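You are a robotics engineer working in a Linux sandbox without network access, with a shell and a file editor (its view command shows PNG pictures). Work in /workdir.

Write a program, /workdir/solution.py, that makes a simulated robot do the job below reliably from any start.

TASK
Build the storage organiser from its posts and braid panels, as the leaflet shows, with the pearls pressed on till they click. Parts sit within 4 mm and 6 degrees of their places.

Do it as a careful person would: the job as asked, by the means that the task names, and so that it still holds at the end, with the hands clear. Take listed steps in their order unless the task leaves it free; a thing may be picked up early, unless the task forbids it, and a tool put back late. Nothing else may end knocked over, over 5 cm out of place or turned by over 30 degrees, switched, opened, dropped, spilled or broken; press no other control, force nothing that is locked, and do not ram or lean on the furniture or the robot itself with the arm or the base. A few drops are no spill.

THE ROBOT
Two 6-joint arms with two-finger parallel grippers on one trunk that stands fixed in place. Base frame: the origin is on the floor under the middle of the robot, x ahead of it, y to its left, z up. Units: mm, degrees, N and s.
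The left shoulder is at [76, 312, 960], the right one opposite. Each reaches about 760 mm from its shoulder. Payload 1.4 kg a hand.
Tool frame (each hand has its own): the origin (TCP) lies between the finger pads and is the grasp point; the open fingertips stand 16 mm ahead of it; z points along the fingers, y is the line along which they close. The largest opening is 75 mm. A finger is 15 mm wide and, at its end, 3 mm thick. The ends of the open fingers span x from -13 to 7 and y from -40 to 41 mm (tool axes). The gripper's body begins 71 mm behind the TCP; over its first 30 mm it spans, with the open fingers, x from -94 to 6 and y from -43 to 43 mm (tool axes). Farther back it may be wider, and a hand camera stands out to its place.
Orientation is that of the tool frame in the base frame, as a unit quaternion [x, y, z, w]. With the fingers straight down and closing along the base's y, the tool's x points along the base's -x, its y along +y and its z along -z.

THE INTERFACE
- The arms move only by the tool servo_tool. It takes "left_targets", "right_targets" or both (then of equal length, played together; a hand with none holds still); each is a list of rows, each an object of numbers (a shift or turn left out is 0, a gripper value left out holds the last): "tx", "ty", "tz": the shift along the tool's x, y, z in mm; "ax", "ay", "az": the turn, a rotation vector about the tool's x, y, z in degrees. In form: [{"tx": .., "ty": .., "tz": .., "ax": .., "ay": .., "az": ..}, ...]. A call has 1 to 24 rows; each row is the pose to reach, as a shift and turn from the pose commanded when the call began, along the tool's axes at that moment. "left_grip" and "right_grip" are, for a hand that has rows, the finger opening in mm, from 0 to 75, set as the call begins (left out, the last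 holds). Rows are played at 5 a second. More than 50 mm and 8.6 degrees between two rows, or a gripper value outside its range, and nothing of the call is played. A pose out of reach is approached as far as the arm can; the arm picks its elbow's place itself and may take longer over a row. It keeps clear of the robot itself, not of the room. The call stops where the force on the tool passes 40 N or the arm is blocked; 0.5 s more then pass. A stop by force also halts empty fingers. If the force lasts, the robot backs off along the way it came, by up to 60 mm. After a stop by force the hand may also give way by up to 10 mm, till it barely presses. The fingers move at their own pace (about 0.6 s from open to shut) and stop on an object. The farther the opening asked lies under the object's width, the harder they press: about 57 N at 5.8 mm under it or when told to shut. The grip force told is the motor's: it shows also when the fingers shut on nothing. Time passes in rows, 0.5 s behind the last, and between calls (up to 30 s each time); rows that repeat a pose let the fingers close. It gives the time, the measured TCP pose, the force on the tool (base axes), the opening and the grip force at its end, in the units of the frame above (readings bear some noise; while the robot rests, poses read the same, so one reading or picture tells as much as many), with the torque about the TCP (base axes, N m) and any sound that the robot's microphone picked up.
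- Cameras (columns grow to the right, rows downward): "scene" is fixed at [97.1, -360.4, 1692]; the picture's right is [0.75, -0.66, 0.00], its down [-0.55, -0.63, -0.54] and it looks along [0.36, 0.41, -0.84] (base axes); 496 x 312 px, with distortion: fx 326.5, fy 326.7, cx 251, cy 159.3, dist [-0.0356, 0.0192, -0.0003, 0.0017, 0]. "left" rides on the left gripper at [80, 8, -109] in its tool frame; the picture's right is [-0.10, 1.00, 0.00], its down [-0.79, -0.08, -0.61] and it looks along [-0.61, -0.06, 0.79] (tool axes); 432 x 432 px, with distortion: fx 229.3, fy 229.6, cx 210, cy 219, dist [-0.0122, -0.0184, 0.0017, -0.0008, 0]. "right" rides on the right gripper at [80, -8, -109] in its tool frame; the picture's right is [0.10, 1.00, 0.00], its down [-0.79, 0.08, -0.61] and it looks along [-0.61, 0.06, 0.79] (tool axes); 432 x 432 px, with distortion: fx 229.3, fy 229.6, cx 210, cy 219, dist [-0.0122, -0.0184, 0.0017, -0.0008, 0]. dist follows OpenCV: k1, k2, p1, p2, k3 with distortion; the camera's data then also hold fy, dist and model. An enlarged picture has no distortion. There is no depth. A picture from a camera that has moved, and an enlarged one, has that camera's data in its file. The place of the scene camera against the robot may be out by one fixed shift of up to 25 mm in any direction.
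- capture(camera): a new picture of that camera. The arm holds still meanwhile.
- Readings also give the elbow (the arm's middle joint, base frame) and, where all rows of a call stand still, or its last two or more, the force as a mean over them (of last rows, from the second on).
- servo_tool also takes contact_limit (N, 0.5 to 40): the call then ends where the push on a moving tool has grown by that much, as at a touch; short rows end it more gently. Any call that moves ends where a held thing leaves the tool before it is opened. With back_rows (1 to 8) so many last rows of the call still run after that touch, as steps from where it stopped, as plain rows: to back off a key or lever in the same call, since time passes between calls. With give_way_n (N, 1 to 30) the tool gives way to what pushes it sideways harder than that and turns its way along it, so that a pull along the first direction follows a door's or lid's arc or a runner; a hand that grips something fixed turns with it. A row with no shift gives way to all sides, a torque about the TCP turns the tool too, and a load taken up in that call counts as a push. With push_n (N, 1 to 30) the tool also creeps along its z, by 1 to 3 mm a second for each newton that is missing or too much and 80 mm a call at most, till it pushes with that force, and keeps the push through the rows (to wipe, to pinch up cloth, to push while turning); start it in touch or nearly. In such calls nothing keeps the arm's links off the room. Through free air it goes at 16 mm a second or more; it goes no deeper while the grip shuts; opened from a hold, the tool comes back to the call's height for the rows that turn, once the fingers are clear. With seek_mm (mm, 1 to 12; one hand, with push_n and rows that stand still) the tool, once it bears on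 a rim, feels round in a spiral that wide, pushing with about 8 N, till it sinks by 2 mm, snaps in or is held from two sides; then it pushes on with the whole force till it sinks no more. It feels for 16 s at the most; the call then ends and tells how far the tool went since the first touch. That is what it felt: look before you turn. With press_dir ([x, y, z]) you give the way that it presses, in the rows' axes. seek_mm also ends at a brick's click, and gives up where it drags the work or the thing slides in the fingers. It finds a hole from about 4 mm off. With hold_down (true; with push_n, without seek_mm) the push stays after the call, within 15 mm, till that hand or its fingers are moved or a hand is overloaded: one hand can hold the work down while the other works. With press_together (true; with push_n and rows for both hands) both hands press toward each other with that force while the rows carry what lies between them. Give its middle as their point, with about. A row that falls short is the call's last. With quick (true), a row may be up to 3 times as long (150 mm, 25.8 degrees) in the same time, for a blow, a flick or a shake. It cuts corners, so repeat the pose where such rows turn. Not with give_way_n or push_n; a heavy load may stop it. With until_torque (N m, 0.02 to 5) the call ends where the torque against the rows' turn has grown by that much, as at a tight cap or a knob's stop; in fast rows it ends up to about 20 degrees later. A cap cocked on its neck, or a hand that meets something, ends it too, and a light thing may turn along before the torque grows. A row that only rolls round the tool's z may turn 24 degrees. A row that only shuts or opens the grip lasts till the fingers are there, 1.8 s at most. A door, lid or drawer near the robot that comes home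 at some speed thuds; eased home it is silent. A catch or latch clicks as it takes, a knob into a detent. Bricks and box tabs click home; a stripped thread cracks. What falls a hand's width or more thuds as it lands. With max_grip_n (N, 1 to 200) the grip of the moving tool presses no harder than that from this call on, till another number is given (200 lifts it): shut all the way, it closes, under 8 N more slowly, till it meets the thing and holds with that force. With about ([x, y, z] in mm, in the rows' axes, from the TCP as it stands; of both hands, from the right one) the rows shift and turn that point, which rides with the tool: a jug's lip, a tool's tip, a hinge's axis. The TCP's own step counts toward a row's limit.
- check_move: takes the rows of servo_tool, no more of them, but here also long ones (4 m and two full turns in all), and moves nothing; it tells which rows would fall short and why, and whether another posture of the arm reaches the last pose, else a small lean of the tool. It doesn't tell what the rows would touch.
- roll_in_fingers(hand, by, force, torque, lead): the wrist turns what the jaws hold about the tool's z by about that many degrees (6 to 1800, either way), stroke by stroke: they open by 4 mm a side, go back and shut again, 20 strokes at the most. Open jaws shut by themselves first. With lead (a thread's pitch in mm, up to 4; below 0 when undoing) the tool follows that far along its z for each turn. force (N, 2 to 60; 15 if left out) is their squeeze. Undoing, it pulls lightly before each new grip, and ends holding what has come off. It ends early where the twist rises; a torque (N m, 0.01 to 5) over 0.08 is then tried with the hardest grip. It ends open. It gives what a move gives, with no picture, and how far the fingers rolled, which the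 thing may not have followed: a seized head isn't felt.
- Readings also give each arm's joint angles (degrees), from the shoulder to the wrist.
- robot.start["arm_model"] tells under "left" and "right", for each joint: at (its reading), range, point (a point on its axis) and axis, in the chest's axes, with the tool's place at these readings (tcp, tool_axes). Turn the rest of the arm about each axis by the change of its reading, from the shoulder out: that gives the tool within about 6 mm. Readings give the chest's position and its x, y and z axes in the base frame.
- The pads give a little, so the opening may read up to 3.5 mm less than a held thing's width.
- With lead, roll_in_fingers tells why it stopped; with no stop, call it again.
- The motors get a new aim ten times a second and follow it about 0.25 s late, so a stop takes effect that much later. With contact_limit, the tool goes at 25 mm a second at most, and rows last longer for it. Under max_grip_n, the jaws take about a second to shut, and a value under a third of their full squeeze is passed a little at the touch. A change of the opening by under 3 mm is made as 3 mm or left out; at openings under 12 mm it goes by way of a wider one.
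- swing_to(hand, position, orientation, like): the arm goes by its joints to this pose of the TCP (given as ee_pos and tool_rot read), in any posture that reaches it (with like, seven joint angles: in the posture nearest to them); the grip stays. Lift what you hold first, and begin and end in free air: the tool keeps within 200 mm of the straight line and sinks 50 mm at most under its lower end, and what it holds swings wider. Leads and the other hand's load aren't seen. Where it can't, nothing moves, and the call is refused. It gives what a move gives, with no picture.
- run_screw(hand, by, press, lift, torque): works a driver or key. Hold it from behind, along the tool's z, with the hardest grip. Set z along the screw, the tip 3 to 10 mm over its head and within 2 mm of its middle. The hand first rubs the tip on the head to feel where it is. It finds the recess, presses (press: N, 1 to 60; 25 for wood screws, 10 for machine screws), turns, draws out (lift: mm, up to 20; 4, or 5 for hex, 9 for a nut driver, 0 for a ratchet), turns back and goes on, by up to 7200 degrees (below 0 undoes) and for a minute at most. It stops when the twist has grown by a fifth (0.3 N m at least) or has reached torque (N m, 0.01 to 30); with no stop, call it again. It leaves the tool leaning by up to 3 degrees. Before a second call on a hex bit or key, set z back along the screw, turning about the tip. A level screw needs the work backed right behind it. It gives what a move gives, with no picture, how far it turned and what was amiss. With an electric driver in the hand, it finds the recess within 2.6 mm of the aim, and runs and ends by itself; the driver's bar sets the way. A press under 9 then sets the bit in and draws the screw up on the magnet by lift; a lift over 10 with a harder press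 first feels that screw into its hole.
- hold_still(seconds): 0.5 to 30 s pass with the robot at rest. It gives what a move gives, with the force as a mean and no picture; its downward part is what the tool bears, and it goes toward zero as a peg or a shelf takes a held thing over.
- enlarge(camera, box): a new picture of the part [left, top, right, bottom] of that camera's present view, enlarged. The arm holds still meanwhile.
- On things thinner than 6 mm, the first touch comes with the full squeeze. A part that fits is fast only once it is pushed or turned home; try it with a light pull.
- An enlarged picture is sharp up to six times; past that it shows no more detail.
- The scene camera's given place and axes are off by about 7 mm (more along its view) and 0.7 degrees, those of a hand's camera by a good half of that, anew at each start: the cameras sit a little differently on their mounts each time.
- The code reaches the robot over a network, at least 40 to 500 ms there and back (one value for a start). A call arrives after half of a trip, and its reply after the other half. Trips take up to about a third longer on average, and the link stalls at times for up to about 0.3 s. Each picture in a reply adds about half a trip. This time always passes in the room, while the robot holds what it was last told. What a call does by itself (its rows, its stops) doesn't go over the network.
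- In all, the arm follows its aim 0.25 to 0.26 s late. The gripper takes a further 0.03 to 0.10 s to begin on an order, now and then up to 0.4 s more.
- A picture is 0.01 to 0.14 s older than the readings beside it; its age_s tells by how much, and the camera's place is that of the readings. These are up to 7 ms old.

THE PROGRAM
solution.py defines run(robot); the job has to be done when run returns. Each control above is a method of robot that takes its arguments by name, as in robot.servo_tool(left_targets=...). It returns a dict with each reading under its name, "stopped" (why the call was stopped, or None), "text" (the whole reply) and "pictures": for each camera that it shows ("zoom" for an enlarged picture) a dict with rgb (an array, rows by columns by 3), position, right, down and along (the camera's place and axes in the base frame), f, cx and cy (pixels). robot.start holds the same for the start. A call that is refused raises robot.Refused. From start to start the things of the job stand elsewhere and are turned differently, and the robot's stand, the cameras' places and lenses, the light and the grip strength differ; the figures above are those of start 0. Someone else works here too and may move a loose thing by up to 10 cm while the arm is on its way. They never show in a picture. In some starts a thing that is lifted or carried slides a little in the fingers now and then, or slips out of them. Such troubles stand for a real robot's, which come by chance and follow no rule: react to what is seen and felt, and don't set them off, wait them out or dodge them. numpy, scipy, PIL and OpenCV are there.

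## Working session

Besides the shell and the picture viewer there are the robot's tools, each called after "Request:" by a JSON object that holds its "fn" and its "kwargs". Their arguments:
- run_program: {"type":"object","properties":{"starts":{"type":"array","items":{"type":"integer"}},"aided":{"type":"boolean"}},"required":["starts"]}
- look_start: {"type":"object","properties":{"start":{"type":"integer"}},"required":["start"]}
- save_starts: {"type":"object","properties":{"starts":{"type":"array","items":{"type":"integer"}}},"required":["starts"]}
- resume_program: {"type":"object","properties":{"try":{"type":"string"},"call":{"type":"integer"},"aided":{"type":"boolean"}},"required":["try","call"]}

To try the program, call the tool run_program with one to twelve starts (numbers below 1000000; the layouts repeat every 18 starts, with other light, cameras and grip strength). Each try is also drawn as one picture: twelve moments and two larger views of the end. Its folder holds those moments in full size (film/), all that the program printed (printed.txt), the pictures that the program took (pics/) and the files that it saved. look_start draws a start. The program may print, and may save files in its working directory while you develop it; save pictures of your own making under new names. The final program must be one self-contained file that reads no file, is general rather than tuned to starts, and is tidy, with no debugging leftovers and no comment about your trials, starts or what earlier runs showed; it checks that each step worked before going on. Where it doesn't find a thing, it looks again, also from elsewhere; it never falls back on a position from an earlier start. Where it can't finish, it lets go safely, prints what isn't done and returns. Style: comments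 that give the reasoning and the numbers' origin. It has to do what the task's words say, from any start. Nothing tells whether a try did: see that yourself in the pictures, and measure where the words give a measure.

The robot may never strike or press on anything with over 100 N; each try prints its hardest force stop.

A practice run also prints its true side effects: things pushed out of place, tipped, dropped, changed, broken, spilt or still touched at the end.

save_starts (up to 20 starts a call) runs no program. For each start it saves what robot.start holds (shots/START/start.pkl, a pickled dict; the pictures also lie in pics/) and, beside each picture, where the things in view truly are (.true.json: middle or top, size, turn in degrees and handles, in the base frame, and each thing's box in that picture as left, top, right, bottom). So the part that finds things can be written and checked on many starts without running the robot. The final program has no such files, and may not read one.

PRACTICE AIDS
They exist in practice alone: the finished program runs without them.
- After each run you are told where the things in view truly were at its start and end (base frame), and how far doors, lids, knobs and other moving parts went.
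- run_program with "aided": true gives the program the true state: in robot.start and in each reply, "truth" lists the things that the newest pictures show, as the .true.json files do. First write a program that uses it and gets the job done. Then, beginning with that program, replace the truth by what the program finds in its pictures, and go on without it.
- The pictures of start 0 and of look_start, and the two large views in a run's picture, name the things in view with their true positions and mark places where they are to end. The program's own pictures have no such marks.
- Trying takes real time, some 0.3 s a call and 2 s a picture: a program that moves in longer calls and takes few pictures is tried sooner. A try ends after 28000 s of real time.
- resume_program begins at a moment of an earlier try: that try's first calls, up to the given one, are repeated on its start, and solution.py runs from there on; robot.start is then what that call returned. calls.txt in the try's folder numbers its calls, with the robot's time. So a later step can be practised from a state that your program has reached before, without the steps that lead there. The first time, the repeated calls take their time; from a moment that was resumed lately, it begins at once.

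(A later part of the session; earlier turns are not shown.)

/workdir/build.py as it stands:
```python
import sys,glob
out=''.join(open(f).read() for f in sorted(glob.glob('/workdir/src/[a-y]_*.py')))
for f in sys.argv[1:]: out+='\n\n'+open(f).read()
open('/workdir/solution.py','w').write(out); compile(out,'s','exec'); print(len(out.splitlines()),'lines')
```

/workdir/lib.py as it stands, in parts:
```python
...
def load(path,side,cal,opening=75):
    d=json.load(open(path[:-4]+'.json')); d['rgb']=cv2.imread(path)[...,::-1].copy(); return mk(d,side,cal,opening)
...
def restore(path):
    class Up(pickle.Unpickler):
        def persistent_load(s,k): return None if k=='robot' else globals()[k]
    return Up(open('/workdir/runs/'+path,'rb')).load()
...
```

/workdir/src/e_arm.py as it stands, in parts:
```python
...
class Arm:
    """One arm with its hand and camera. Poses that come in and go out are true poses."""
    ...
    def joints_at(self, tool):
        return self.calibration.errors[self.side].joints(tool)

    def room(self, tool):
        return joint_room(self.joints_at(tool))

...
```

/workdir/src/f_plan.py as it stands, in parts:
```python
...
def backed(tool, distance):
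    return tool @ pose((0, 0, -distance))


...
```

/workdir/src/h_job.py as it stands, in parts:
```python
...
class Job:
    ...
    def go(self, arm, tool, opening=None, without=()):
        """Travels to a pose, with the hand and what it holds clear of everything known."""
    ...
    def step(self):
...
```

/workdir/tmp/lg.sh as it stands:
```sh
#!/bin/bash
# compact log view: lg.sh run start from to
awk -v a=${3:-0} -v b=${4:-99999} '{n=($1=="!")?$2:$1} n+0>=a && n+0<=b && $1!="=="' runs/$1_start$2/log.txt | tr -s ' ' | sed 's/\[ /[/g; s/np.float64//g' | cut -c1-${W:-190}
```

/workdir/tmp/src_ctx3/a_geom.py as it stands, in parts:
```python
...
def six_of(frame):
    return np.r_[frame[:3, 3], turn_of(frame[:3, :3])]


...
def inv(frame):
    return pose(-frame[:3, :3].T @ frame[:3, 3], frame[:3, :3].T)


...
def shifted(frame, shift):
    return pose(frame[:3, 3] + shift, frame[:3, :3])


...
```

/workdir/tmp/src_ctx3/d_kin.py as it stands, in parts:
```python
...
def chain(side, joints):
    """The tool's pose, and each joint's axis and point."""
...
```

```bash
cd /workdir; cat exp/e2.py; tmp/lg.sh 022 15 0 400
```

```text
def run(robot):
    cal=cal0(); A=Arm(robot,cal,1); log=open('log.txt','w')
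    def P(*a): print(*a,file=log,flush=True)
    post=Body(LIGHT_POST,flat(330.4,270.1,762.5,145.5))
    G=pose(apply(post.pose,(0,0,47)),tool_axes(yaw_of(post.pose)-180,20))
    A.swing(shifted(G,(0,0,90))); A.line(shifted(G,(0,0,45)),rest=3,grip=60)
    A.line(G,10,rest=2)
    A.play([A.command]*5,grip=0)
    held=inv(A.pose)@post.pose@flat(0,0,0,180)
    A.line(shifted(G,(0,0,100)),20)
    base=Body(BASE,cal.plate('base')); hole=flat(*apply(base.pose,(-50,100,0)),0); D=np.eye(4)
    def measure(name=None):
        nonlocal held,D
        p0=A.look(); p=A.look(hole[:3,3]+(0,0,8),60); p.hand=p0.hand; post.pose=p.hand.pose@held
        F=Fit([p0,p]).tie_hands().tie(post,[2,2,2,2,2,2],to=p.hand).tie(base,[2,2,.01,.01,.01,.5],frame=flat(*base.pose[:2,3],765,yaw_of(base.pose))).solve()
        held=inv(p.hand.pose)@post.pose; hole[:]=base.pose@flat(-50,100,0,0)
        if name: dbg(p,[post,base],name)
        D=p.hand.pose@inv(A.pose)
        return six_of(inv(hole)@post.pose@pose((0,0,-12))),[round(v[0],2) for v in F.support.values()]
    def tool_for(shift,lean):
        # low corner (-x,+y) at the hole's corner + shift
        c=np.array([-TENON,TENON,0])
        return inv(D)@hole@pose(c+shift,turn((-lean,-lean,0)))@pose(-c+(0,0,12))@inv(held)
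    A.line(tool_for((0,0,90),0),40)
    rng=np.random.default_rng(0)
    cases=[(0,0,0,0)]*3+[(0,.6,0,0),(0,-.6,0,0),(0,0,.6,0),(0,0,-.6,0)]+[(10,1.5,-1.5,1),(10,3,-3,1),(10,.5,-3,1),(10,3,-.5,1),(10,1.5,-1.5,0),(10,4,-4,1.5),(7,2,-2,1),(14,2,-2,1)]
    for k,(lean,ox,oy,f) in enumerate(cases):
        A.line(tool_for((ox,oy,3.5),lean),8,rest=3); P('case',lean,ox,oy,f,measure())
        for it in range(2):
            corner=apply(held,(-TENON,TENON,-12))
            r=A.trim(corner,tool_for((ox,oy,0),lean)); P('  trim',np.array(r),*measure('m%d'%k))
        corner=apply(held,(-TENON,TENON,-12)); r=A.trim(corner,tool_for((ox,oy,0),lean))
        where=lambda: apply(inv(hole)@D@A.pose,corner)-(-TENON,TENON,0)
        P('  at',where(),np.array(r))
        c=joints_for(1,A.command); c[1]=A.joints[1]+A.lag[1,1]+r[0]+(2.0 if lean else 3)/-A.slopes(hole[:3,3])[2,1]
        A.play([chain(1,c)[0]]*3); P('  down',where(),A.force)
        if lean:
            b=A.bias(hole[:3,3],np.array([-f,f,0])); q=A.joints; c[3:]=(q+A.lag.mean(0)+b)[3:]
            A.play([chain(1,c)[0]]*3); P('  side',where(),A.force)
            c[1]+=2/-A.slopes(hole[:3,3])[2,1]
            A.play([chain(1,c)[0]]*3); P('  down',where(),A.force)
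            rows=[chain(1,A.joints_at(tool_for((0,0,-4-2*t),lean*(1-t)))+A.lag.mean(0)+b)[0] for t in np.linspace(0,1,6)[1:]]
            A.play(rows+rows[-1:]); P('  up  ',where(),A.force)
        if where()[2]<-2.5:
            rows=[chain(1,A.joints_at(tool_for((0,0,z),0))+A.lag.mean(0))[0] for z in (-8,-11,-14,-15,-15)]
            A.play(rows); P('  home',where(),A.force,*measure('h%d'%k))
        A.line(tool_for((0,0,12),0),5)
 88 found [('pearl', [419.0, 50.0, 761.0], 87), ('pearl', [420.0, 328.0, 759.0], 88), ('light post', [695.0, 308.0, 780.0], 0), ('pearl', [508.0, 314.0, 760.0], 88), ('light post', [696.0, 2
 88 PLAN dark post [497. 260. 786.] 0 left insert_post cost 0 tilt 19 skew 0 [-50. 0.]
 90 refind 0.95 199 [-0.7 2.7 1.2 0.1 -0.3 0.2]
 93 took dark post 21.0 [-0.5 0.2 -0.6 -0.1 0. 0.1]
 98 inspect [[1.0, 134.0], [0.84, 146.0]] [-0.7 1.4 -0.4 -0.1 0. 0.3]
 100 inspect [[1.0, 17.0], [0.98, 86.0]] [0.1 -0.1 0.2 0.1 -0. 0. ]
 105 post [[0.7 0.4 0. ]] 3.85 5.7 11.35 [2.3 -2.8 8.8]
 108 PLAN pearl [419. 50. 761.] 87 left set_down cost 53 tilt 19 skew 15 [451. 238.]
 112 refind 0.9 80 [1.4 1. -1.4 0.4 0.3 -0. ]
 116 took pearl 22.0 [3. 1.4 -0.9 -0.1 0.7 -0.5]
 121 set [-4. -2.8 0.6 1. -2.1 -0.5] [-6.3 5.6 14.8]
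 128 inspect [[1.0, 124.0], [0.86, 152.0]] [-0.5 -1. 0.2 -0. -0.1 -0.1]
 141 inspect [[0.47, 56.0], [0.89, 157.0]] [1.4 -0.4 0.5 -0. 0.7 0.5]
 141 PLAN light post [696. 247. 781.] 0 left insert_post cost 19 tilt 40 skew 0 [50. -100.]
 145 refind 0.94 222 [-2.1 2.3 0.3 0.3 0.3 -0.4]
 148 took light post 21.0 [0.3 0.2 -0.5 0. 0.2 -0.3]
 153 inspect [[1.0, 56.0], [0.0, 0.0], [0.86, 170.0]] [3.5 3.4 -1.2 0.2 -0.6 1.7]
 155 inspect [[1.0, 23.0], [0.0, 0.0], [0.89, 74.0]] [0.1 -0.4 -0. -0.2 -0.1 -0.1]
 158 post [[0.3 0.3 0. ]] 1.58 0.33 0.33 [-3.1 3.9 5.4]
 161 inspect [[1.0, 20.0], [0.0, 0.0], [0.86, 72.0]] [0.1 -0.3 -0.2 0. 0. 0. ]
 163 post [[-0.3 0.5 0. ]] 1.43 -0.04 -0.04 [-4.5 4.9 5.8]
 166 inspect [[0.96, 22.0], [0.0, 0.0], [0.89, 74.0]] [-0.2 0.5 0.4 0. -0. 0.1]
 168 post [[0.3 -1. 0. ]] 1.11 0.11 0.11 [-3.2 2.2 3.5]
 171 inspect [[1.0, 21.0], [0.0, 0.0], [0.88, 73.0]] [-0.1 -0.1 -0.1 0. 0. 0. ]
 173 post [[-0.7 0.6 0. ]] 1.15 -0.05 -0.05 [-3.8 3.4 4. ]
 176 inspect [[1.0, 20.0], [0.0, 0.0], [0.89, 75.0]] [-0.1 0.2 0.3 -0. -0. 0. ]
 178 post [[-0.4 -1. 0. ]] 1.32 0.07 0.07 [-3.2 2.1 4.7]
 179 TROUBLE the post does not go into its hole
 183 inspect [[1.0, 56.0], [0.0, 0.0], [0.79, 152.0]] [-0.3 0.2 0.2 0.1 0. 0.2]
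 185 inspect [[1.0, 23.0], [0.0, 0.0], [0.9, 75.0]] [0.6 -0.9 -0.8 -0.1 -0. -0.2]
 188 post [[-0.4 -0.6 0. ]] 1.05 -0.42 -0.42 [-2.5 2.3 5.5]
 191 inspect [[1.0, 21.0], [0.0, 0.0], [0.89, 75.0]] [-0.1 0.6 0.2 -0. -0. 0. ]
 193 post [[0.1 -0.6 0. ]] 0.94 -0.02 -0.02 [-4.2 4.6 6.1]
 196 inspect [[1.0, 22.0], [0.0, 0.0], [0.9, 76.0]] [0.3 -0.7 -0.4 -0. 0. -0.1]
 198 post [[0.6 -0.8 0. ]] 1.2 -0.17 -0.17 [-5. 5.4 6. ]
 201 inspect [[1.0, 20.0], [0.0, 0.0], [0.89, 75.0]] [-0.2 0.7 0.4 0. -0. -0. ]
 203 post [[-0. -0.9 0. ]] 0.93 -0.11 -0.11 [-3.7 3.2 6.1]
 206 inspect [[1.0, 19.0], [0.0, 0.0], [0.9, 76.0]] [-0.3 0. 0.2 -0. -0. 0.2]
 208 post [[-0.2 0.3 0. ]] 1.06 0.11 0.11 [-3.9 2.4 4.4]
 209 TROUBLE the post does not go into its hole
 213 inspect [[0.98, 52.0], [0.0, 0.0], [0.79, 151.0]] [-0.1 0.1 0.3 0.1 -0. 0.1]
 215 inspect [[1.0, 23.0], [0.0, 0.0], [0.86, 70.0]] [0.1 -0.5 -0.7 -0.1 0. -0. ]
 219 post [[0.3 -0.3 0. ]] 0.91 -0.45 -0.45 [-3.6 3.7 4.5]
 222 inspect [[1.0, 20.0], [0.0, 0.0], [0.9, 76.0]] [-0.1 -0.8 -0. 0. -0. 0.1]
 224 post [[0.1 -0.2 0. ]] 0.84 0.13 0.13 [-4.7 3.9 6. ]
 227 inspect [[1.0, 24.0], [0.0, 0.0], [0.89, 73.0]] [-0. 0.9 0.2 -0. 0. -0. ]
 231 post [[-0.5 0.4 0. ]] 4.16 5.69 10.86 [-1.6 1.6 5.6]
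 234 PLAN light post [695. 308. 780.] 0 left insert_post cost 7 tilt 40 skew 0 [50. 100.]
 238 refind 0.82 246 [0.2 5.2 1.9 -0.4 0.2 -5.8]
 241 took light post 21.3 [0.7 0.3 -0.6 -0.2 -0.1 -0. ]
 246 inspect [[0.74, 62.0], [0.0, 0.0], [0.92, 208.0], [0.8, 158.0]] [-1. -1.4 -0.5 -0.4 0. -0.5]
 248 inspect [[1.0, 19.0], [0.0, 0.0], [0.0, 0.0], [0.93, 79.0]] [-0.3 0.9 0.1 0.4 0. -0.1]
 251 post [[-0.1 -0.2 0. ]] 0.79 -0.07 -0.07 [-2.6 2. 8. ]
 254 inspect [[1.0, 22.0], [0.0, 0.0], [0.0, 0.0], [0.93, 78.0]] [0.8 0.6 0.4 0. -0. 0.3]
 256 post [[-0.4 -0.6 0.1]] 1.5 0.05 0.05 [-2.2 2.5 9.1]
 259 inspect [[1.0, 19.0], [0.0, 0.0], [0.0, 0.0], [0.88, 74.0]] [0.6 0.2 0.4 0. -0. 0.3]
 261 post [[-0.7 -0.3 0. ]] 1.08 0.26 0.26 [-2.8 1.7 7.5]
 264 inspect [[1.0, 23.0], [0.0, 0.0], [0.0, 0.0], [0.92, 78.0]] [-0.4 -0.8 -0.6 -0. 0. -0.1]
 268 post [[0.4 0.6 0. ]] 0.86 0.12 0.12 [-2.5 2.3 9.9]
 271 inspect [[1.0, 22.0], [0.0, 0.0], [0.0, 0.0], [0.94, 80.0]] [-0. 0.3 0.2 0. -0. -0.1]
 274 post [[0.2 0.1 0. ]] 0.86 -0.25 -0.25 [-2.8 1.4 7.6]
 275 TROUBLE the post does not go into its hole
 289 gone pearl [450.1 232.7 761.8]
 289 found [('pearl', [450.0, 241.0, 762.0], 0)] ['light post']
 301 gone pearl [449.9 241.2 761.5]
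 301 found [('light post', [549.0, 356.0, 757.0], 89), ('pearl', [449.0, 240.0, 763.0], 0)] []
 301 PLAN light post [500. 372. 792.] 0 left insert_post cost 0 tilt 19 skew 0 [50. 100.]
 303 refind 0.89 207 [-1.3 1.7 1.3 0.3 -0.5 0.5]
 306 took light post 21.3 [0.3 1.3 0.1 -0.1 0.2 0. ]
 313 inspect [[0.22, 8.0], [0.0, 0.0], [0.0, 0.0], [0.93, 173.0]] [3.5 -7. 5.1 0.1 -0.1 -1.6]
 317 inspect [[0.44, 7.0], [0.0, 0.0], [0.0, 0.0], [0.96, 86.0]] [2.7 -2.2 -4. -0. 0.1 -0.3]
 322 post [[-0.3 -0.7 0.1]] 1.14 0.62 0.62 [-1.7 2.4 7.9]
 325 inspect [[0.94, 15.0], [0.0, 0.0], [0.0, 0.0], [1.0, 89.0]] [0.6 -0.7 -0.4 -0. 0. -0.4]
 328 post [[0.6 0.1 0.1]] 1.14 0.46 0.46 [-2.9 1.1 9.1]
 331 inspect [[0.73, 11.0], [0.0, 0.0], [0.0, 0.0], [1.0, 88.0]] [0.8 1.3 -0.7 -0. 0. -0.1]
 335 post [[0.9 -0.6 0. ]] -0.08 -0.2 -0.2 [-2.9 1.2 9.9]
 338 inspect [[0.79, 11.0], [0.0, 0.0], [0.0, 0.0], [1.0, 89.0]] [-0.3 0.4 0.6 0. -0. -0.2]
 340 post [[-0.9 -0.9 0.1]] 0.53 0.24 0.24 [-2.6 1.3 9.8]
 343 inspect [[0.64, 9.0], [0.0, 0.0], [0.0, 0.0], [1.0, 90.0]] [-0.4 -0.6 -0.4 -0. 0. -0.2]
 345 post [[-1. -0.4 0.1]] -0.46 -0.47 -0.47 [-3.1 0.9 11.1]
 346 TROUBLE the post does not go into its hole
 350 inspect [[0.29, 16.0], [0.0, 0.0], [0.0, 0.0], [0.89, 177.0]] [-3.4 4.7 3.6 -0.1 -0.1 1.2]
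 352 inspect [[0.88, 21.0], [0.0, 0.0], [0.0, 0.0], [1.0, 88.0]] [-0.5 2.1 -3.3 0.1 0. -0.4]
 355 post [[-0.1 -0.3 0. ]] 0.22 -0.18 -0.18 [-2.5 0.7 9.3]
 358 inspect [[0.94, 15.0], [0.0, 0.0], [0.0, 0.0], [0.99, 87.0]] [-0.4 -1.1 -0.1 0. 0. -0.6]
 361 post [[-0.2 -0.2 0.1]] 0.4 0.08 0.08 [-2.3 1.2 10.9]
 364 inspect [[0.94, 15.0], [0.0, 0.0], [0.0, 0.0], [0.98, 87.0]] [-0.1 -0.9 0.6 -0. -0. 0. ]
 366 post [[0.8 0.4 0.1]] 1.0 0.72 0.72 [-2.1 1. 8.4]
 369 inspect [[0.88, 14.0], [0.0, 0.0], [0.0, 0.0], [1.0, 89.0]] [-0.8 0.4 0.4 0. -0. -0.2]
 371 post [[-0.2 0.8 0.1]] 0.75 0.69 0.69 [-2.7 1.1 8.8]
 374 inspect [[0.94, 16.0], [0.0, 0.0], [0.0, 0.0], [0.98, 86.0]] [0.9 -0.1 -1.2 -0. 0. -0.6]
 377 post [[-0.8 -0.7 0. ]] 0.14 -0.09 -0.09 [-3.6 0.4 10.7]
 378 TROUBLE the post does not go into its hole
 382 inspect [[0.26, 12.0], [0.0, 0.0], [0.0, 0.0], [0.95, 187.0]] [1.1 0.1 4.1 -0.1 -0.1 1.1]
 384 inspect [[0.91, 21.0], [0.0, 0.0], [0.0, 0.0], [0.99, 85.0]] [0.7 -0.6 -4.2 0.1 0.1 0.2]
 387 post [[0.4 -0.3 0. ]] -0.01 -0.39 -0.39 [-3.4 1.9 9.9]
 390 inspect [[0.94, 15.0], [0.0, 0.0], [0.0, 0.0], [0.99, 86.0]] [-0.3 0.1 0.9 0. -0. -0.4]
 392 post [[-0.3 0.7 0.1]] 0.33 0.14 0.14 [-2.1 1.6 8.7]
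 395 inspect [[0.88, 14.0], [0.0, 0.0], [0.0, 0.0], [1.0, 88.0]] [-0.1 0.3 -0.2 -0. 0. -0.2]
 397 post [[-0.6 0.4 0.1]] 0.79 0.4 0.4 [-2.7 1.1 11.9]
 400 inspect [[0.93, 14.0], [0.0, 0.0], [0.0, 0.0], [0.99, 89.0]] [-0.6 0. 0.4 0. -0. -0.1]
STUCK not to be found: light post, light post
END ['light post', 'light post', 'light post', 'red panel', 'red panel', 'red panel', 'red panel', 'green panel', 'green panel', 'divider', 'pearl', 'pearl', 'pearl', 'pearl']
```

```bash
cd /workdir; ls runs/022_start15 | head -50; cat mont.py; python3 mont.py 3 0.8 runs/022_start15/d0100a.jpg runs/022_start15/d0153a.jpg runs/022_start15/d0155a.jpg runs/022_start15/d0161a.jpg runs/022_start15/d0227a.jpg runs/022_start15/d0254a.jpg
```

```text
calls.txt
d0090a.jpg
d0098a.jpg
d0100a.jpg
d0112a.jpg
d0128a.jpg
d0141a.jpg
d0145a.jpg
d0153a.jpg
d0155a.jpg
d0161a.jpg
d0166a.jpg
d0171a.jpg
d0176a.jpg
d0183a.jpg
d0185a.jpg
d0191a.jpg
d0196a.jpg
d0201a.jpg
d0206a.jpg
d0213a.jpg
d0215a.jpg
d0222a.jpg
d0227a.jpg
d0238a.jpg
d0246a.jpg
d0248a.jpg
d0254a.jpg
d0259a.jpg
d0264a.jpg
d0271a.jpg
d0289a.jpg
d0289b.jpg
d0301a.jpg
d0301b.jpg
d0303a.jpg
d0313a.jpg
d0317a.jpg
d0325a.jpg
d0331a.jpg
d0338a.jpg
d0343a.jpg
d0350a.jpg
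d0352a.jpg
d0358a.jpg
d0364a.jpg
d0369a.jpg
d0374a.jpg
d0382a.jpg
d0384a.jpg
import sys, cv2, numpy as np
def mont(files, cols, scale=1.0, out='tmp/m.png', label=True, flip=False, gamma=1.0, names=None):
    ims=[cv2.imread(f) if isinstance(f,str) else f for f in files]
    if flip: ims=[i[::-1,::-1] for i in ims]
    if gamma!=1: ims=[(255*(i/255.)**gamma).astype(np.uint8) for i in ims]
    ims=[cv2.resize(i,None,fx=scale,fy=scale,interpolation=cv2.INTER_CUBIC if scale>1 else cv2.INTER_AREA) for i in ims]
    h=max(i.shape[0] for i in ims); w=max(i.shape[1] for i in ims)
    rows=(len(ims)+cols-1)//cols
    M=np.zeros((rows*h,cols*w,3),np.uint8)
    for k,i in enumerate(ims):
        r,c=divmod(k,cols); M[r*h:r*h+i.shape[0],c*w:c*w+i.shape[1]]=i
        if label:
            t=names[k] if names else files[k].split('/')[-1][:-4] if isinstance(files[k],str) else str(k)
            cv2.putText(M,t,(c*w+3,r*h+14),cv2.FONT_HERSHEY_SIMPLEX,0.45,(0,255,255),1)
    cv2.imwrite(out,M)
if __name__=='__main__':
    mont(sys.argv[3:],int(sys.argv[1]),float(sys.argv[2]),flip=True,gamma=0.75)
```

View /workdir/tmp/m.png

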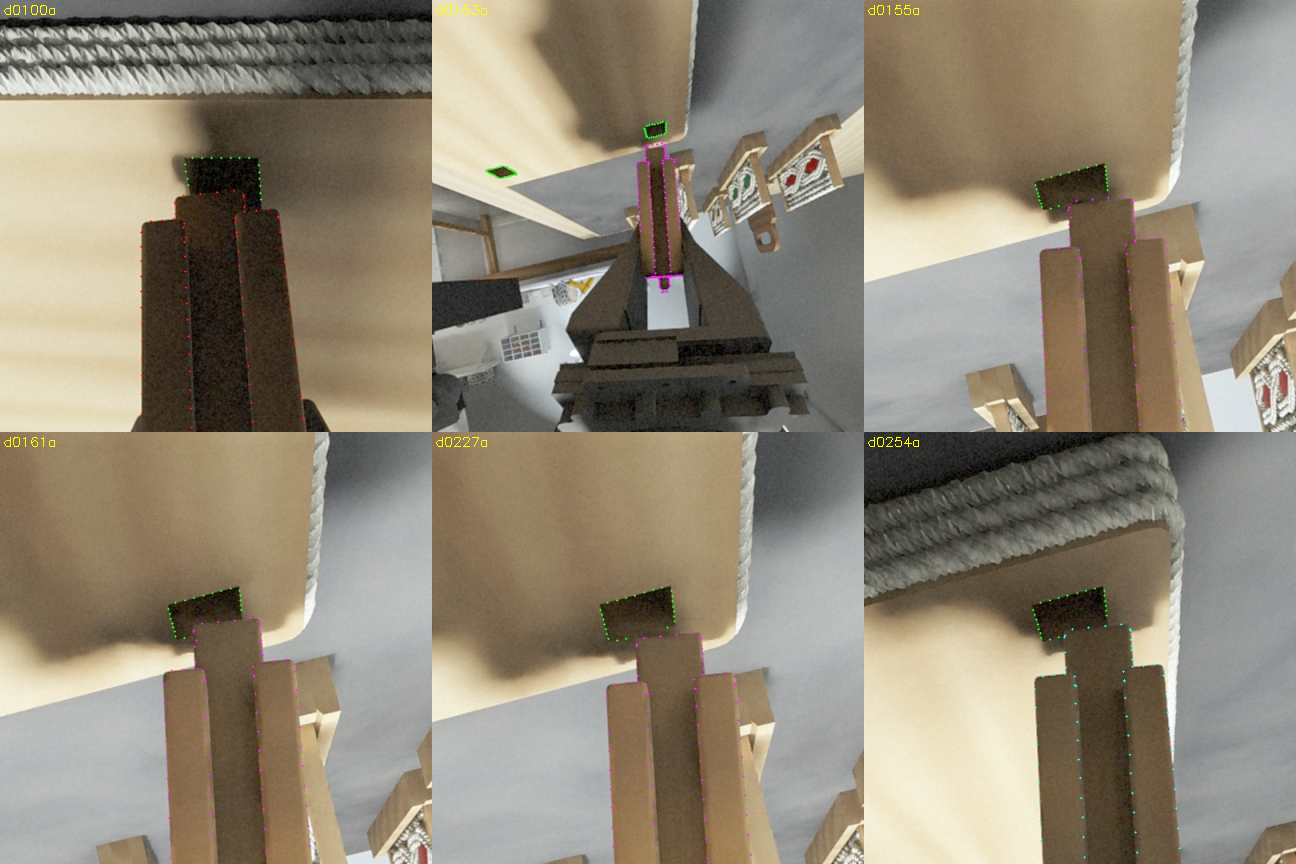

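```bash
cd /workdir; for s in 0 4 8 15; do echo S$s; grep '==' runs/022_start$s/log.txt | awk '{printf "%s:%s/%s ",$3,$4,$5}'; echo; done; sed -n '88,150p' runs/022_start15/calls.txt | cut -c1-110 | head -40; tmp/lg.sh 022 8 0 200
```

```text
S0
88:34/154 114:35/245 129:40/289 251:48/666 276:59/728 315:61/871 339:67/926 363:80/995 426:86/1210 447:90/1308 464:97/1366 500:107/1472 515:113/1556 
S4
88:28/148 111:31/229 138:32/298 155:38/370 177:41/446 302:56/836 340:73/937 471:84/1445 495:88/1533 511:91/1589 639:103/2069 754:111/2348 772:114/2393 794:117/2453 822:122/2520 850:127/2586 881:132/2676 904:158/2766 
S8
88:30/135 144:33/290 
S15
88:31/146 108:32/208 124:33/251 141:37/299 234:42/596 289:47/738 301:51/762 423:61/1189 439:67/1221 475:80/1334 505:93/1494 592:107/1804 
88 82.0 s swing_to
89 106.3 s servo_tool
90 106.5 s enlarge
91 108.7 s servo_tool
92 110.7 s servo_tool
93 112.1 s servo_tool
94 113.4 s servo_tool
95 116.5 s servo_tool
96 118.0 s servo_tool
97 120.1 s servo_tool
98 120.2 s enlarge
99 122.5 s servo_tool
100 122.7 s enlarge
101 124.9 s servo_tool
102 127.0 s servo_tool
103 129.5 s servo_tool
104 131.4 s servo_tool
105 133.1 s servo_tool
106 134.2 s servo_tool
107 137.1 s servo_tool
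108 138.6 s servo_tool
109 140.3 s servo_tool
110 143.2 s servo_tool
111 145.1 s servo_tool
112 145.4 s enlarge
113 147.7 s servo_tool
114 151.2 s servo_tool
115 152.7 s servo_tool
116 154.3 s servo_tool
117 156.0 s servo_tool
118 161.5 s servo_tool
119 163.4 s servo_tool
120 165.7 s servo_tool
121 167.9 s servo_tool
122 169.0 s servo_tool
123 172.2 s servo_tool
124 173.9 s servo_tool
125 175.4 s servo_tool
126 180.5 s servo_tool
127 182.4 s servo_tool
 88 found [('pearl', [342.0, 336.0, 759.0], 88), ('pearl', [391.0, 438.0, 758.0], 87), ('light post', [598.0, 453.0, 791.0], 0), ('pearl', [397.0, 105.0, 760.0], 88), ('light post', [452.0, 
 88 PLAN dark post [532. 416. 787.] 0 left insert_post cost 0 tilt 19 skew 0 [-50. 0.]
 91 refind 0.88 189 [-0.6 2.9 0.6 0. -0.1 -0.1]
 94 took dark post 21.1 [-0.5 0.9 0.2 -0.1 0. 0.2]
 99 inspect [[1.0, 135.0], [0.89, 185.0]] [0.4 1.7 0.1 -0.1 -0.1 0.3]
 101 inspect [[1.0, 20.0], [0.99, 112.0]] [0.5 0. -0.2 0.1 0.1 0. ]
 104 post [[-0.9 0.4 0.1]] 1.45 0.31 0.31 [-2.7 1.5 11.9]
 107 inspect [[1.0, 21.0], [0.99, 114.0]] [-0.3 -0.2 0. -0. -0. -0. ]
 109 post [[0.6 -0.1 0.1]] 1.66 -0.18 -0.18 [-3.4 1.6 8.6]
 112 inspect [[1.0, 21.0], [0.99, 114.0]] [0.2 0.1 -0. 0. 0. -0. ]
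 114 post [[0.3 -0.3 0.1]] 1.31 0.15 0.15 [-2.7 1.3 11.2]
 117 inspect [[1.0, 21.0], [1.0, 115.0]] [0.2 0. -0. -0. 0. 0. ]
 119 post [[0.5 0.1 0.1]] 1.32 -0.07 -0.07 [-2.9 1.5 8.8]
 122 inspect [[1.0, 22.0], [0.99, 111.0]] [-0.2 0.1 -0.3 0. -0. 0. ]
 124 post [[0.5 0.3 0.1]] 1.37 -0.2 -0.2 [-2. 0.1 11.2]
 125 TROUBLE the post does not go into its hole
 129 inspect [[1.0, 135.0], [0.84, 174.0]] [-0.3 -0.1 0.6 -0.1 -0.1 -0. ]
 131 inspect [[1.0, 18.0], [1.0, 115.0]] [0.2 -0.4 -0.4 0.1 0.1 -0.1]
 135 post [[0.1 1. 0.1]] 1.81 0.16 0.16 [-3.6 3. 10.6]
 138 inspect [[1.0, 16.0], [1.0, 117.0]] [0.3 0.2 0.1 -0. 0. 0. ]
 141 post [[-0.6 -0.2 0.1]] 2.21 4.94 10.55 [1.2 -1.1 9. ]
 144 PLAN pearl [397. 105. 760.] 88 left set_down cost 28 tilt 45 skew 0 [323. 245.]
 148 refind 0.98 92 [-1.7 0.4 0.5 -0. -0.1 0. ]
 151 took pearl 0.0 [-73.2 -77.5 -88.8 14. 26.4 30.8]
 151 TROUBLE the fingers did not get the pearl
 ! 159 servo_tool ['stops so far: 1, the hardest at 44 N', 'stopped in row 8 (left hand): the force on the tool passed its limit at 44 N (the readings are from after the stop); the commanded
STUCK the left arm was stopped: stopped in row 8 (left hand): the force on the tool passed its limit at 44 N (the readings are from after the stop); the commanded pose is now the measured on
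END ['light post', 'dark post', 'light post', 'light post', 'light post', 'red panel', 'red panel', 'red panel', 'red panel', 'green panel', 'green panel', 'divider', 'pearl', 'pearl', 'pear
```

```bash
cd /workdir; cat src/g_find.py
```

```text
# ---------------------------------------------------------------- finding things


def rectified(picture, xs, ys, z, camera=None):
    """The picture's colours on a level grid, and which of them it really shows."""
    points = np.stack(np.broadcast_arrays(xs[:, None], ys[None], z), -1).astype(float)
    local = apply(inv(picture.camera if camera is None else camera), points)
    uv = picture.pixels(local)
    seen = picture.inside(uv) & (local[..., 2] > 30)
    seen[seen] = ~picture.hidden(apply(picture.camera, local[seen]), [], 4)
    return picture.sample(uv), seen


def spot_plate(picture, shape, pitches):
    """The likeliest pose of a light plate on the dark board; the camera's pitch may be off."""
    step, rim, top = 3.0, 14, BOARD_Z + shape.height
    xs, ys = np.arange(150, 850, step), np.arange(-450, 650, step)
    reach = np.ceil(np.hypot(*shape.half[:2]) / step + 5) * step
    x, y = np.meshgrid(*[np.arange(-reach, reach + 1, step)] * 2, indexing="ij")
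    best = (-np.inf, None)
    for pitch in pitches:
        camera = picture.camera @ pose(rot=turn((pitch, 0, 0)))
        rgb, seen = rectified(picture, xs, ys, top, camera)
        light = np.log(rgb[..., 0] + 15)
        light = (np.clip(light - np.median(light[seen]), -0.6, 0.6) * seen).astype(np.float32)
        for yaw in range(-45, 46, 3):
            c, s = np.cos(np.radians(yaw)), np.sin(np.radians(yaw))
            out = np.maximum(abs(c * x + s * y) - shape.half[0], abs(c * y - s * x) - shape.half[1])
            band = np.abs(out) < rim
            template = -np.sign(out) * band
            match = cv2.matchTemplate(light, (template - band * template[band].mean()).astype(np.float32), cv2.TM_CCORR)
            i, j = np.unravel_index(match.argmax(), match.shape)
            if match[i, j] > best[0]:
                best = (match[i, j], picture.camera @ inv(camera) @ flat(xs[i] + reach, ys[j] + reach, top, yaw))
    return best[1]


def sight_plate(calibration, picture, shape, guess, reach):
    """Fits a plate's holes near guess; if they are there, the calibration learns from it."""
    plate = Body(shape, guess)
    turns = [guess @ pose(rot=turn((0, lean, yaw))) for yaw in (-3, 0, 3) for lean in (-3, 0, 3)]
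    search([picture], plate, turns if reach > 10 else [guess], grid(reach, 2), 2)
    fit = Fit([picture]).tie(plate, [15, 15, 15, 4, 4, 4]).solve((5, 3, 2, 1.5, 1))
    share, count = fit.support[plate]
    if share < 0.7 or count < 70:
        return False
    calibration.add(picture, plate, fit.information)
    return True


def aimed(arm, eye, target, swivel=0.0, lean=0.0):
    """A pose within reach whose camera, near eye, has target in the clear part of its picture."""
    for _ in range(40):
        sight = np.asarray(target, float) - eye
        tilt = np.degrees(np.arctan2(np.hypot(*sight[:2]), -sight[2])) - 20
        rot = tool_axes(np.degrees(np.arctan2(sight[1], sight[0])) + swivel, tilt, lean)
        tool = pose(eye - rot @ camera_mount(arm.side)[:3, 3], rot)
        if arm.room(tool) > 8 and eye[0] > 150:
            break
        eye = eye + 0.1 * (np.array([230, 300 * arm.side, 1060]) - eye)
    return tool


def viewpoint(arm, target, across, obstacles):
    """Where a free hand's camera best watches target, looking along the level direction across."""
    mount, points, options = camera_mount(arm.side), hand_points(arm.width), []
    for azimuth, elevation, distance, aside in itertools.product(
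            range(-150, 151, 15), (20, 30, 40, 50), (200, 250, 300, 360), (-25, 0, 25)):
        sight = turn((0, 0, azimuth)) @ turn((0, elevation, 0)) @ EX
        rot = tool_axes(azimuth + aside, 70 - elevation)
        tool = pose(target - distance * sight - rot @ mount[:3, 3], rot)
        cost = distance / 300 + elevation / 60 + abs(aside) / 200 + 0.7 / (abs(sight @ across) + 0.05)
        # It stays on its own side, and in front of its shoulder.
        if (tool[1, 3] - target[1]) * arm.side > 0 and backed(tool, TOOL_LENGTH)[0, 3] > 170:
            options.append((cost, tool))
    for cost, tool in sorted(options, key=lambda option: option[0]):
        if arm.room(tool) > 6 and obstacles.clearance(apply(tool, points)) > 35:
            return tool
    raise Trouble("there is no place to watch from")


def locate(pictures, part, reach, others=(), turns=(0,)):
    """Fits a part that rests on the table, near where it was; returns how well it matches."""
    start = part.pose
    middle = apply(start, part.shape.centre)
    frames = [pose(middle) @ flat(0, 0, 0, yaw) @ pose(-middle) @ start for yaw in turns]
    step = max(1.0, reach / 10)
    flat_part = part.shape in (PANEL, DIVIDER)
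    search(pictures, part, frames, grid(reach, step, *start[:3, :2].T, 0) if flat_part else grid(reach, step), step, others)
    level = inv(part.pose) @ pose(apply(part.pose, part.shape.centre))
    height = pose((0, 0, start[2, 3] - part.pose[2, 3])) @ part.pose
    if flat_part:
        fit = Fit(pictures, others).tie(part, [9, 0.5, 0.3, 0.2, 3, 20], height).solve()
    else:
        fit = Fit(pictures, others).tie(part, [9, 9, 1.5, 0.4, 0.4, 20], height, axes=level).solve()
    return fit.support[part]




def outline(pictures, shape, frames, shifts):
    """A large thing such as the board, found by its outline, or None."""
    body = Body(shape, frames[0])
    search(pictures, body, frames, shifts, 10)
    fit = Fit(pictures).tie(body, [20, 20, 0.1, 0.02, 0.02, 5]).solve((9, 6, 4, 3))
    return body if fit.support[body][0] > 0.4 else None


def ground(plates, point):
    """The height of whatever lies under a point."""
    return max([TABLE_Z] + [plate.pose[2, 3] for plate in plates
                            if (np.abs(apply(inv(plate.pose), point)[:2]) < plate.shape.half[:2]).all()])


def votes(pictures, points, others=()):
    """The tints of points in the room, over all pictures that show them. Only what is really there agrees."""
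    total, weights = np.zeros((len(points), 2)), np.full(len(points), 0.3)
    for picture in pictures:
        local = apply(inv(picture.camera), points)
        uv = picture.pixels(local)
        seen = picture.inside(uv) & (local[:, 2] > 30)
        if seen.any():
            seen[seen] = ~picture.hidden(points[seen], others, 4)
            weight = seen * np.minimum(picture.focal[0] / np.linalg.norm(local, axis=1), 1.2) ** 2
            total += weight[:, None] * picture.sample(uv, picture.tints())
            weights += weight
    return (total / weights[:, None]) ** 2


WARM, LEAF = 0, 1
# Per shape: its tint, points that have it, and the turns (degrees) to try when it stands and when it lies.
LOOKS = {DARK_POST: (WARM, [(0, 0, z) for z in (-2, 18, 40, 60)], range(0, 90, 15), range(0, 360, 10)),
         PEARL: (WARM, [(0, 0, 5)], [0], range(0, 360, 24)),
         PANEL: (LEAF, [(0, y, 32) for y in (-22, -14, 14, 22)], range(0, 180, 10), range(0, 180, 10)),
         DIVIDER: (WARM, [(0, y, z) for y in (-29, 29) for z in (25, 60, 95)], range(0, 180, 10), range(0, 360, 10))}


def candidates(pictures, shape, lean, spot, level):
    """Poses at which a shape would rest on this level, cover a spot and agree best with the tints."""
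    tint, marks, *turns = LOOKS[shape]
    half = np.abs(turn((0, lean, 0))) @ shape.half
    cover = grid(half[0] + 6, max(4, half.max() / 9), second_reach=half[1] + 4)
    frames = [flat(*spot[:2], level + half[2], yaw) for yaw in turns[lean > 0]]
    shifts = np.array([cover @ frame[:3, :3].T for frame in frames])
    frames = [frame @ pose(rot=turn((0, lean, 0))) @ pose(-shape.centre) for frame in frames]
    points = np.array([apply(frame, marks) for frame in frames])[:, None] + shifts[:, :, None]
    match = np.sqrt(votes(pictures, points.reshape(-1, 3))[:, tint]).reshape(points.shape[:-1]).mean(2) ** 2
    best = match.max(1)
    chosen = np.argsort(-best)[:6 if half.max() > 2 * half[:2].min() + 25 or lean and shape is not PEARL else None]
    return [shifted(frames[k], shifts[k, match[k].argmax()]) for k in chosen
            if best[k] > max(0.8 * best.max(), (0.27, 0.08)[tint])]


def clearest(pictures, spot, others):
    """The six pictures that show a spot largest and least hidden."""
    points = spot + np.outer([0, 12, 25], EZ)
    pictures = [p for p in pictures if p.inside(p.project(points), 8).any()]
    sizes = [p.scale(spot) * np.mean(p.inside(p.project(points), 8) & ~p.hidden(points, others)) for p in pictures]
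    return [pictures[k] for k in np.argsort(sizes)[:-7:-1] if sizes[k] > 0]


def settle(pictures, part, others):
    """Fits a resting part to several pictures; returns the share of its edges that they bear out."""
    own = [copy.copy(picture) for picture in pictures]
    for picture in own:
        picture.hand = copy.copy(picture.hand)
    level = inv(part.pose) @ pose(apply(part.pose, part.shape.centre))
    # A panel's rows of rope look alike, so its height is not left to the fit.
    height = 0.1 if part.shape is PANEL else 2
    fit = Fit(own, others).tie_hands(1, 0.2).tie(part, [9, 9, height, 0.5, 0.5, 20], axes=level)
    share, count = fit.solve((4, 2.5, 1.5, 1)).support[part]
    return count / (count / max(share, 0.01) + 15 * len(pictures))


def identify(pictures, spot, ways, levels, others):
    """The part that best explains a tinted spot, or None; ways are pairs of a shape and its lean."""
    found, known = [], Obstacles(others)
    for (shape, lean), level in itertools.product(ways, levels):
        frames = [frame for frame in candidates(pictures, shape, lean, spot, level)
                  if known.distances(apply(frame, LOOKS[shape][1])).min() > 0]
        if frames:
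            body = Body(shape, frames[0])
            found.append((search(pictures[:4], body, frames, grid(9, 2.25), 3, others), body))
    found.sort(key=lambda entry: -entry[0])
    found = [(settle(pictures, body, others), body) for score, body in found[:3] if score > max(0.2, 0.75 * found[0][0])]
    share, body = max(found, key=lambda entry: entry[0], default=(0, None))
    DEBUG[:] = found
    if share > 0.5 and known.distances(apply(body.pose, LOOKS[body.shape][1])).min() > 2:
        return body
    return None


def colours(pictures, part, marks, others):
    """Red over green and green over blue (as logarithms) at points of a part, in each picture that shows them."""
    points, seen = apply(part.pose, marks), [(99, 99, 99)]
    for picture in pictures:
        uv = picture.project(points)
        seen += list(picture.sample(uv)[picture.inside(uv) & ~picture.hidden(points, others)])
    return -np.diff(np.log(np.array(seen) + 10))


def shade(pictures, part, others):
    """Above zero for a light post or a red panel, below it for a dark post or a green panel."""
    if part.shape is PANEL:
        face = colours(pictures, part, grid(28, 2, EY, EZ, 10) + 32 * EZ, others)
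        return np.percentile(face[:, 0], (4, 96)).sum() - 0.15
    # Light wood is yellower than dark wood, and the stud is gold.
    wood, stud = (np.median(np.diff(colours(pictures, part, np.outer(heights, EZ), others)))
                  for heights in (range(5, 64, 6), (69, 71, 73)))
    return wood + stud / 2 - 0.15


KINDS = {DARK_POST: ("dark post", "light post"), PANEL: ("green panel", "red panel"),
         PEARL: ("pearl",), DIVIDER: ("divider",)}


def detect(pictures, wanted, area, plates, known):
    """Looks over an area (level points) for parts of the wanted kinds; returns them and any new stands."""
    parts, stands = [], []
    for tint, height, fallen in ((WARM, 8, False), (LEAF, 33, False), (LEAF, 6, True), (WARM, 8, True)):
        spots = area * (1, 1, 0) + (BOARD_Z + height) * EZ
        score = None
        while True:
            ways = [(shape, lean) for shape, kinds in KINDS.items() for lean in (0, 90)
                    if sum(map(wanted.count, kinds)) > sum(part.shape is shape for part in parts)
                    and fallen == (lean > 0 and shape in (PANEL, DIVIDER)) and (tint == WARM or shape is PANEL)]
            if not ways:
                break
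            others = known + parts + stands
            if score is None:
                score = votes(pictures, spots)[:, tint]
                spots, score = spots[score > 0.1], score[score > 0.1]
                near = cKDTree(spots).query_ball_point(spots, 6.5)
                score = np.array([score[k].sum() / 9 for k in near]) * (Obstacles(others).distances(spots) > 6)
            if not len(score) or score.max() < 0.12:
                break
            spot = spots[score.argmax()]
            score[np.linalg.norm(spots - spot, axis=1) < 16] = 0
            clear = clearest(pictures, spot, others)
            part = identify(clear, spot, ways, {ground(plates, spot + d) for d in grid(8, 8)}, others)
            DEBUG2.append((tint, height, spot, part, [(round(float(a), 2), KINDS[b.shape][0][:5], int(lean_of(b.pose) > 45)) for a, b in DEBUG]))
            if part:
                part.shade = shade(clear, part, others) if len(KINDS[part.shape]) > 1 else 0
                parts.append(part)
                new = [part]
                if part.shape in (PANEL, DIVIDER) and is_upright(part) and Obstacles(others).distances(part.pose[None, :3, 3] + 5 * EZ) > 3:
                    stands.append(Body(STAND, part.pose))
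                    new.append(stands[-1])
                # What lies behind the new part only seemed tinted.
                behind = (score > 0.12) & (np.linalg.norm(spots - spot, axis=1) < 170)
                score[behind] = np.minimum(score[behind], votes(pictures, spots[behind], others + new)[:, tint])
                score[Obstacles(new).distances(spots) < 8] = 0
    for shape, kinds in KINDS.items():
        alike = sorted((part for part in parts if part.shape is shape), key=lambda part: part.shade)
        first = np.clip(sum(part.shade < 0 for part in alike), len(alike) - wanted.count(kinds[-1]), wanted.count(kinds[0]))
        for index, part in enumerate(alike):
            part.kind = kinds[0 if index < first else -1]
            part.shape = SHAPES[part.kind]
    return parts, stands


DEBUG, DEBUG2 = [], []
```

```bash
cd /workdir; sed -n '143,162p' runs/022_start8/calls.txt; grep -n '!' runs/022_start8/log.txt | cut -c1-600; ls runs/022_start8 runs/022_start8/pics | tr '\n' ' '; cat tmp/dry.py
```

```text
143 181.3 s servo_tool
144 182.7 s servo_tool
145 185.0 s servo_tool
146 186.6 s servo_tool
147 187.4 s servo_tool
148 187.5 s enlarge
149 188.7 s servo_tool
150 190.5 s servo_tool
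151 191.3 s servo_tool
152 193.1 s servo_tool
153 194.5 s servo_tool
154 196.5 s servo_tool
155 197.9 s servo_tool
156 200.1 s servo_tool
157 200.2 s capture
158 200.3 s enlarge
159 203.6 s servo_tool
28:  ! 159 servo_tool ['stops so far: 1, the hardest at 44 N', 'stopped in row 8 (left hand): the force on the tool passed its limit at 44 N (the readings are from after the stop); the commanded pose is now the measured one'] []
runs/022_start8: calls.txt d0091a.jpg d0099a.jpg d0101a.jpg d0107a.jpg d0112a.jpg d0117a.jpg d0122a.jpg d0129a.jpg d0131a.jpg d0138a.jpg d0148a.jpg film film.png log.txt pics printed.txt solution.py state144.pkl state88.pkl  runs/022_start8/pics: 000_left.json 000_left.png 000_right.json 000_right.png 000_scene.json 000_scene.png 003_left.json 003_left.png 007_left.json 007_left.png 010_left.json 010_left.png 014_left.json 014_left.png 017_left.json 017_left.png 021_left.json 021_left.png 024_left.json 024_left.png 025_zoom.json 025_zoom.png 026_zoom.json 026_zoom.png 030_left.json 030_left.png 031_zoom.json 031_zoom.png 032_zoom.json 032_zoom.png 035_left.json 035_left.png 036_zoom.json 036_zoom.png 037_zoom.json 037_zoom.png 041_left.json 041_left.png 042_zoom.json 042_zoom.png 043_zoom.json 043_zoom.png 046_left.json 046_left.png 047_zoom.json 047_zoom.png 048_zoom.json 048_zoom.png 053_right.json 053_right.png 057_right.json 057_right.png 060_right.json 060_right.png 064_right.json 064_right.png 067_right.json 067_right.png 071_right.json 071_right.png 074_right.json 074_right.png 075_zoom.json 075_zoom.png 076_zoom.json 076_zoom.png 080_right.json 080_right.png 081_zoom.json 081_zoom.png 082_zoom.json 082_zoom.png 085_right.json 085_right.png 086_zoom.json 086_zoom.png 087_zoom.json 087_zoom.png 091_right.json 091_right.png 092_zoom.json 092_zoom.png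 093_zoom.json 093_zoom.png 096_right.json 096_right.png 097_zoom.json 097_zoom.png 098_zoom.json 098_zoom.png 104_zoom.json 104_zoom.png 114_zoom.json 114_zoom.png 116_zoom.json 116_zoom.png 124_zoom.json 124_zoom.png 130_zoom.json 130_zoom.png 136_zoom.json 136_zoom.png 142_zoom.json 142_zoom.png 150_zoom.json 150_zoom.png 153_zoom.json 153_zoom.png 161_zoom.json 161_zoom.png 172_zoom.json 172_zoom.png 183_left.json 183_left.png 184_zoom.json 184_zoom.png from lib import *
import sys,time
cv2.setNumThreads(1)
def tr(self,what,pic,b,*a):
    if what=='PLAN': print('  ',*a,'%.0fs'%(time.time()-T[0])); T[0]=time.time()
Job.trace=tr; T=[0]
def go(self,arm,tool,opening=None,without=()):
    if arm.room(tool)<0: print('    go out of reach',arm.name,round(arm.room(tool),1))
    arm.joints=arm.joints_at(tool)
def take(self,arm,part,g): self.loose.remove(part); arm.held,arm.grasp=part,g.held
def insert_post(self,arm,place,yaw):
    part,arm.held=arm.held,None; part.pose=self.base.pose@place.frame@flat(0,0,0,yaw); place.part=part; arm.joints=arm.joints_at(part.pose@inv(arm.grasp))
def insert_panel(self,*a): insert_post(self,*a)
def press_pearl(self,*a): insert_post(self,*a)
def set_down(self,arm,goal,rest): part,arm.held=arm.held,None; part.pose=rest; self.loose.append(part)
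def slide_base(self,post): print('   slide',self.slide_to[:2,3].round()); self.move_base(self.slide_to); self.slide_to=None
for f in (go,take,insert_post,insert_panel,press_pearl,set_down,slide_base): setattr(Job,f.__name__,f)
for s in sys.argv[1:]:
    job=restore(s if '/' in s else '021_start%s/job2.pkl'%s); t0=T[0]=time.time()
    job.pending=None
    for a in (job.left,job.right): a.shoulder=JOINT_POINTS[0]+300*a.side*EY
    for p in job.loose: p.moves=0
    job.slide_to=job.work_pose(); print(s,job.base.pose[:2,3].round(),job.missing()); job.missing=lambda:[]
    try:
        while job.open_places(): job.step()
    except (Stuck,Trouble,IndexError) as e: print('STUCK',e)
    print('  time',round(time.time()-t0))
```

```bash
cd /workdir; cat > tmp/q1.py <<'E'
from lib import *
job=restore('022_start8/state144.pkl')
got={}
def take(self,arm,part,g): got.update(arm=arm,part=part,g=g)
Job.take=take; Job.park=lambda *a:None
job.step()
arm,g=got['arm'],got['g']
for d in (42,30,20,10,0): print(d,arm.joints_at(backed(g.tool,d)),arm.room(backed(g.tool,d)))
print(arm.joints, arm.calibration.errors[1].values[:6])
print(json.load(open('runs/022_start8/pics/172_zoom.json')))
E
timeout 100 python3 tmp/q1.py 2>&1 || PYTHONPATH=$PYTHONPATH:. timeout 100 python3 tmp/q1.py; python3 mont.py 3 0.8 runs/022_start8/d0148a.jpg runs/022_start8/pics/183_left.png
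```

```text
42 [ 49.24  30.96 112.88  29.65 133.81  85.34] 32.66415568511263
30 [ 47.89  32.03 113.65  26.5  133.74  83.46] 34.5424778115256
20 [ 46.76  32.99 114.2   23.91 133.66  81.9 ] 36.099372099576954
10 [ 45.64  34.02 114.66  21.36 133.56  80.35] 36.43575039949067
0 [ 44.52  35.1  115.03  18.84 133.44  78.82] 36.55598566234127
[35.23 36.2  85.79 39.11 99.43 32.61] [-0.15  0.62 -0.28  3.63  0.13  0.69]
{'position': [297.5, 29.1, 940.1], 'right': [-0.0872, 0.9947, 0.0538], 'down': [0.4803, -0.0053, 0.8771], 'along': [0.8728, 0.1023, -0.4774], 'f': 785.3, 'cx': 45.3, 'cy': 661.7, 'age_s': 0.017}
```

```bash
cd /workdir; cat > exp/k1.py <<'E'
def run(robot):
    job=restore(robot,'022_start8/state144.pkl'); arm=job.left
    got={}
    def take(self,arm,part,g): got.update(g=g)
    Job.take=take; Job.park=lambda *a:None
    job.step(); g=got['g']
    def rows(tools):
        back=inv(chain(1,arm.command)[0])
        return [dict(zip(("tx","ty","tz","ax","ay","az"),six_of(back@chain(1,arm.joints_at(t))[0]).tolist())) for t in tools]
    r=robot.check_move(left_targets=rows([shifted(g.tool,(0,0,150)),backed(g.tool,42),g.tool])); print({k:v for k,v in r.items() if k!='pictures'})
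    n=Arm.note
    def note(self,reply): print([l for l in reply['text'].split('\n') if not l.startswith(('right','chest'))]); n(self,reply)
    Arm.note=note
    job.go(arm,backed(g.tool,42),g.opening)
    print(robot.start['arm_model'].keys(), [k for k in robot.start])
E
python3 build.py exp/common.py exp/k1.py
```

```text
2080 lines
```

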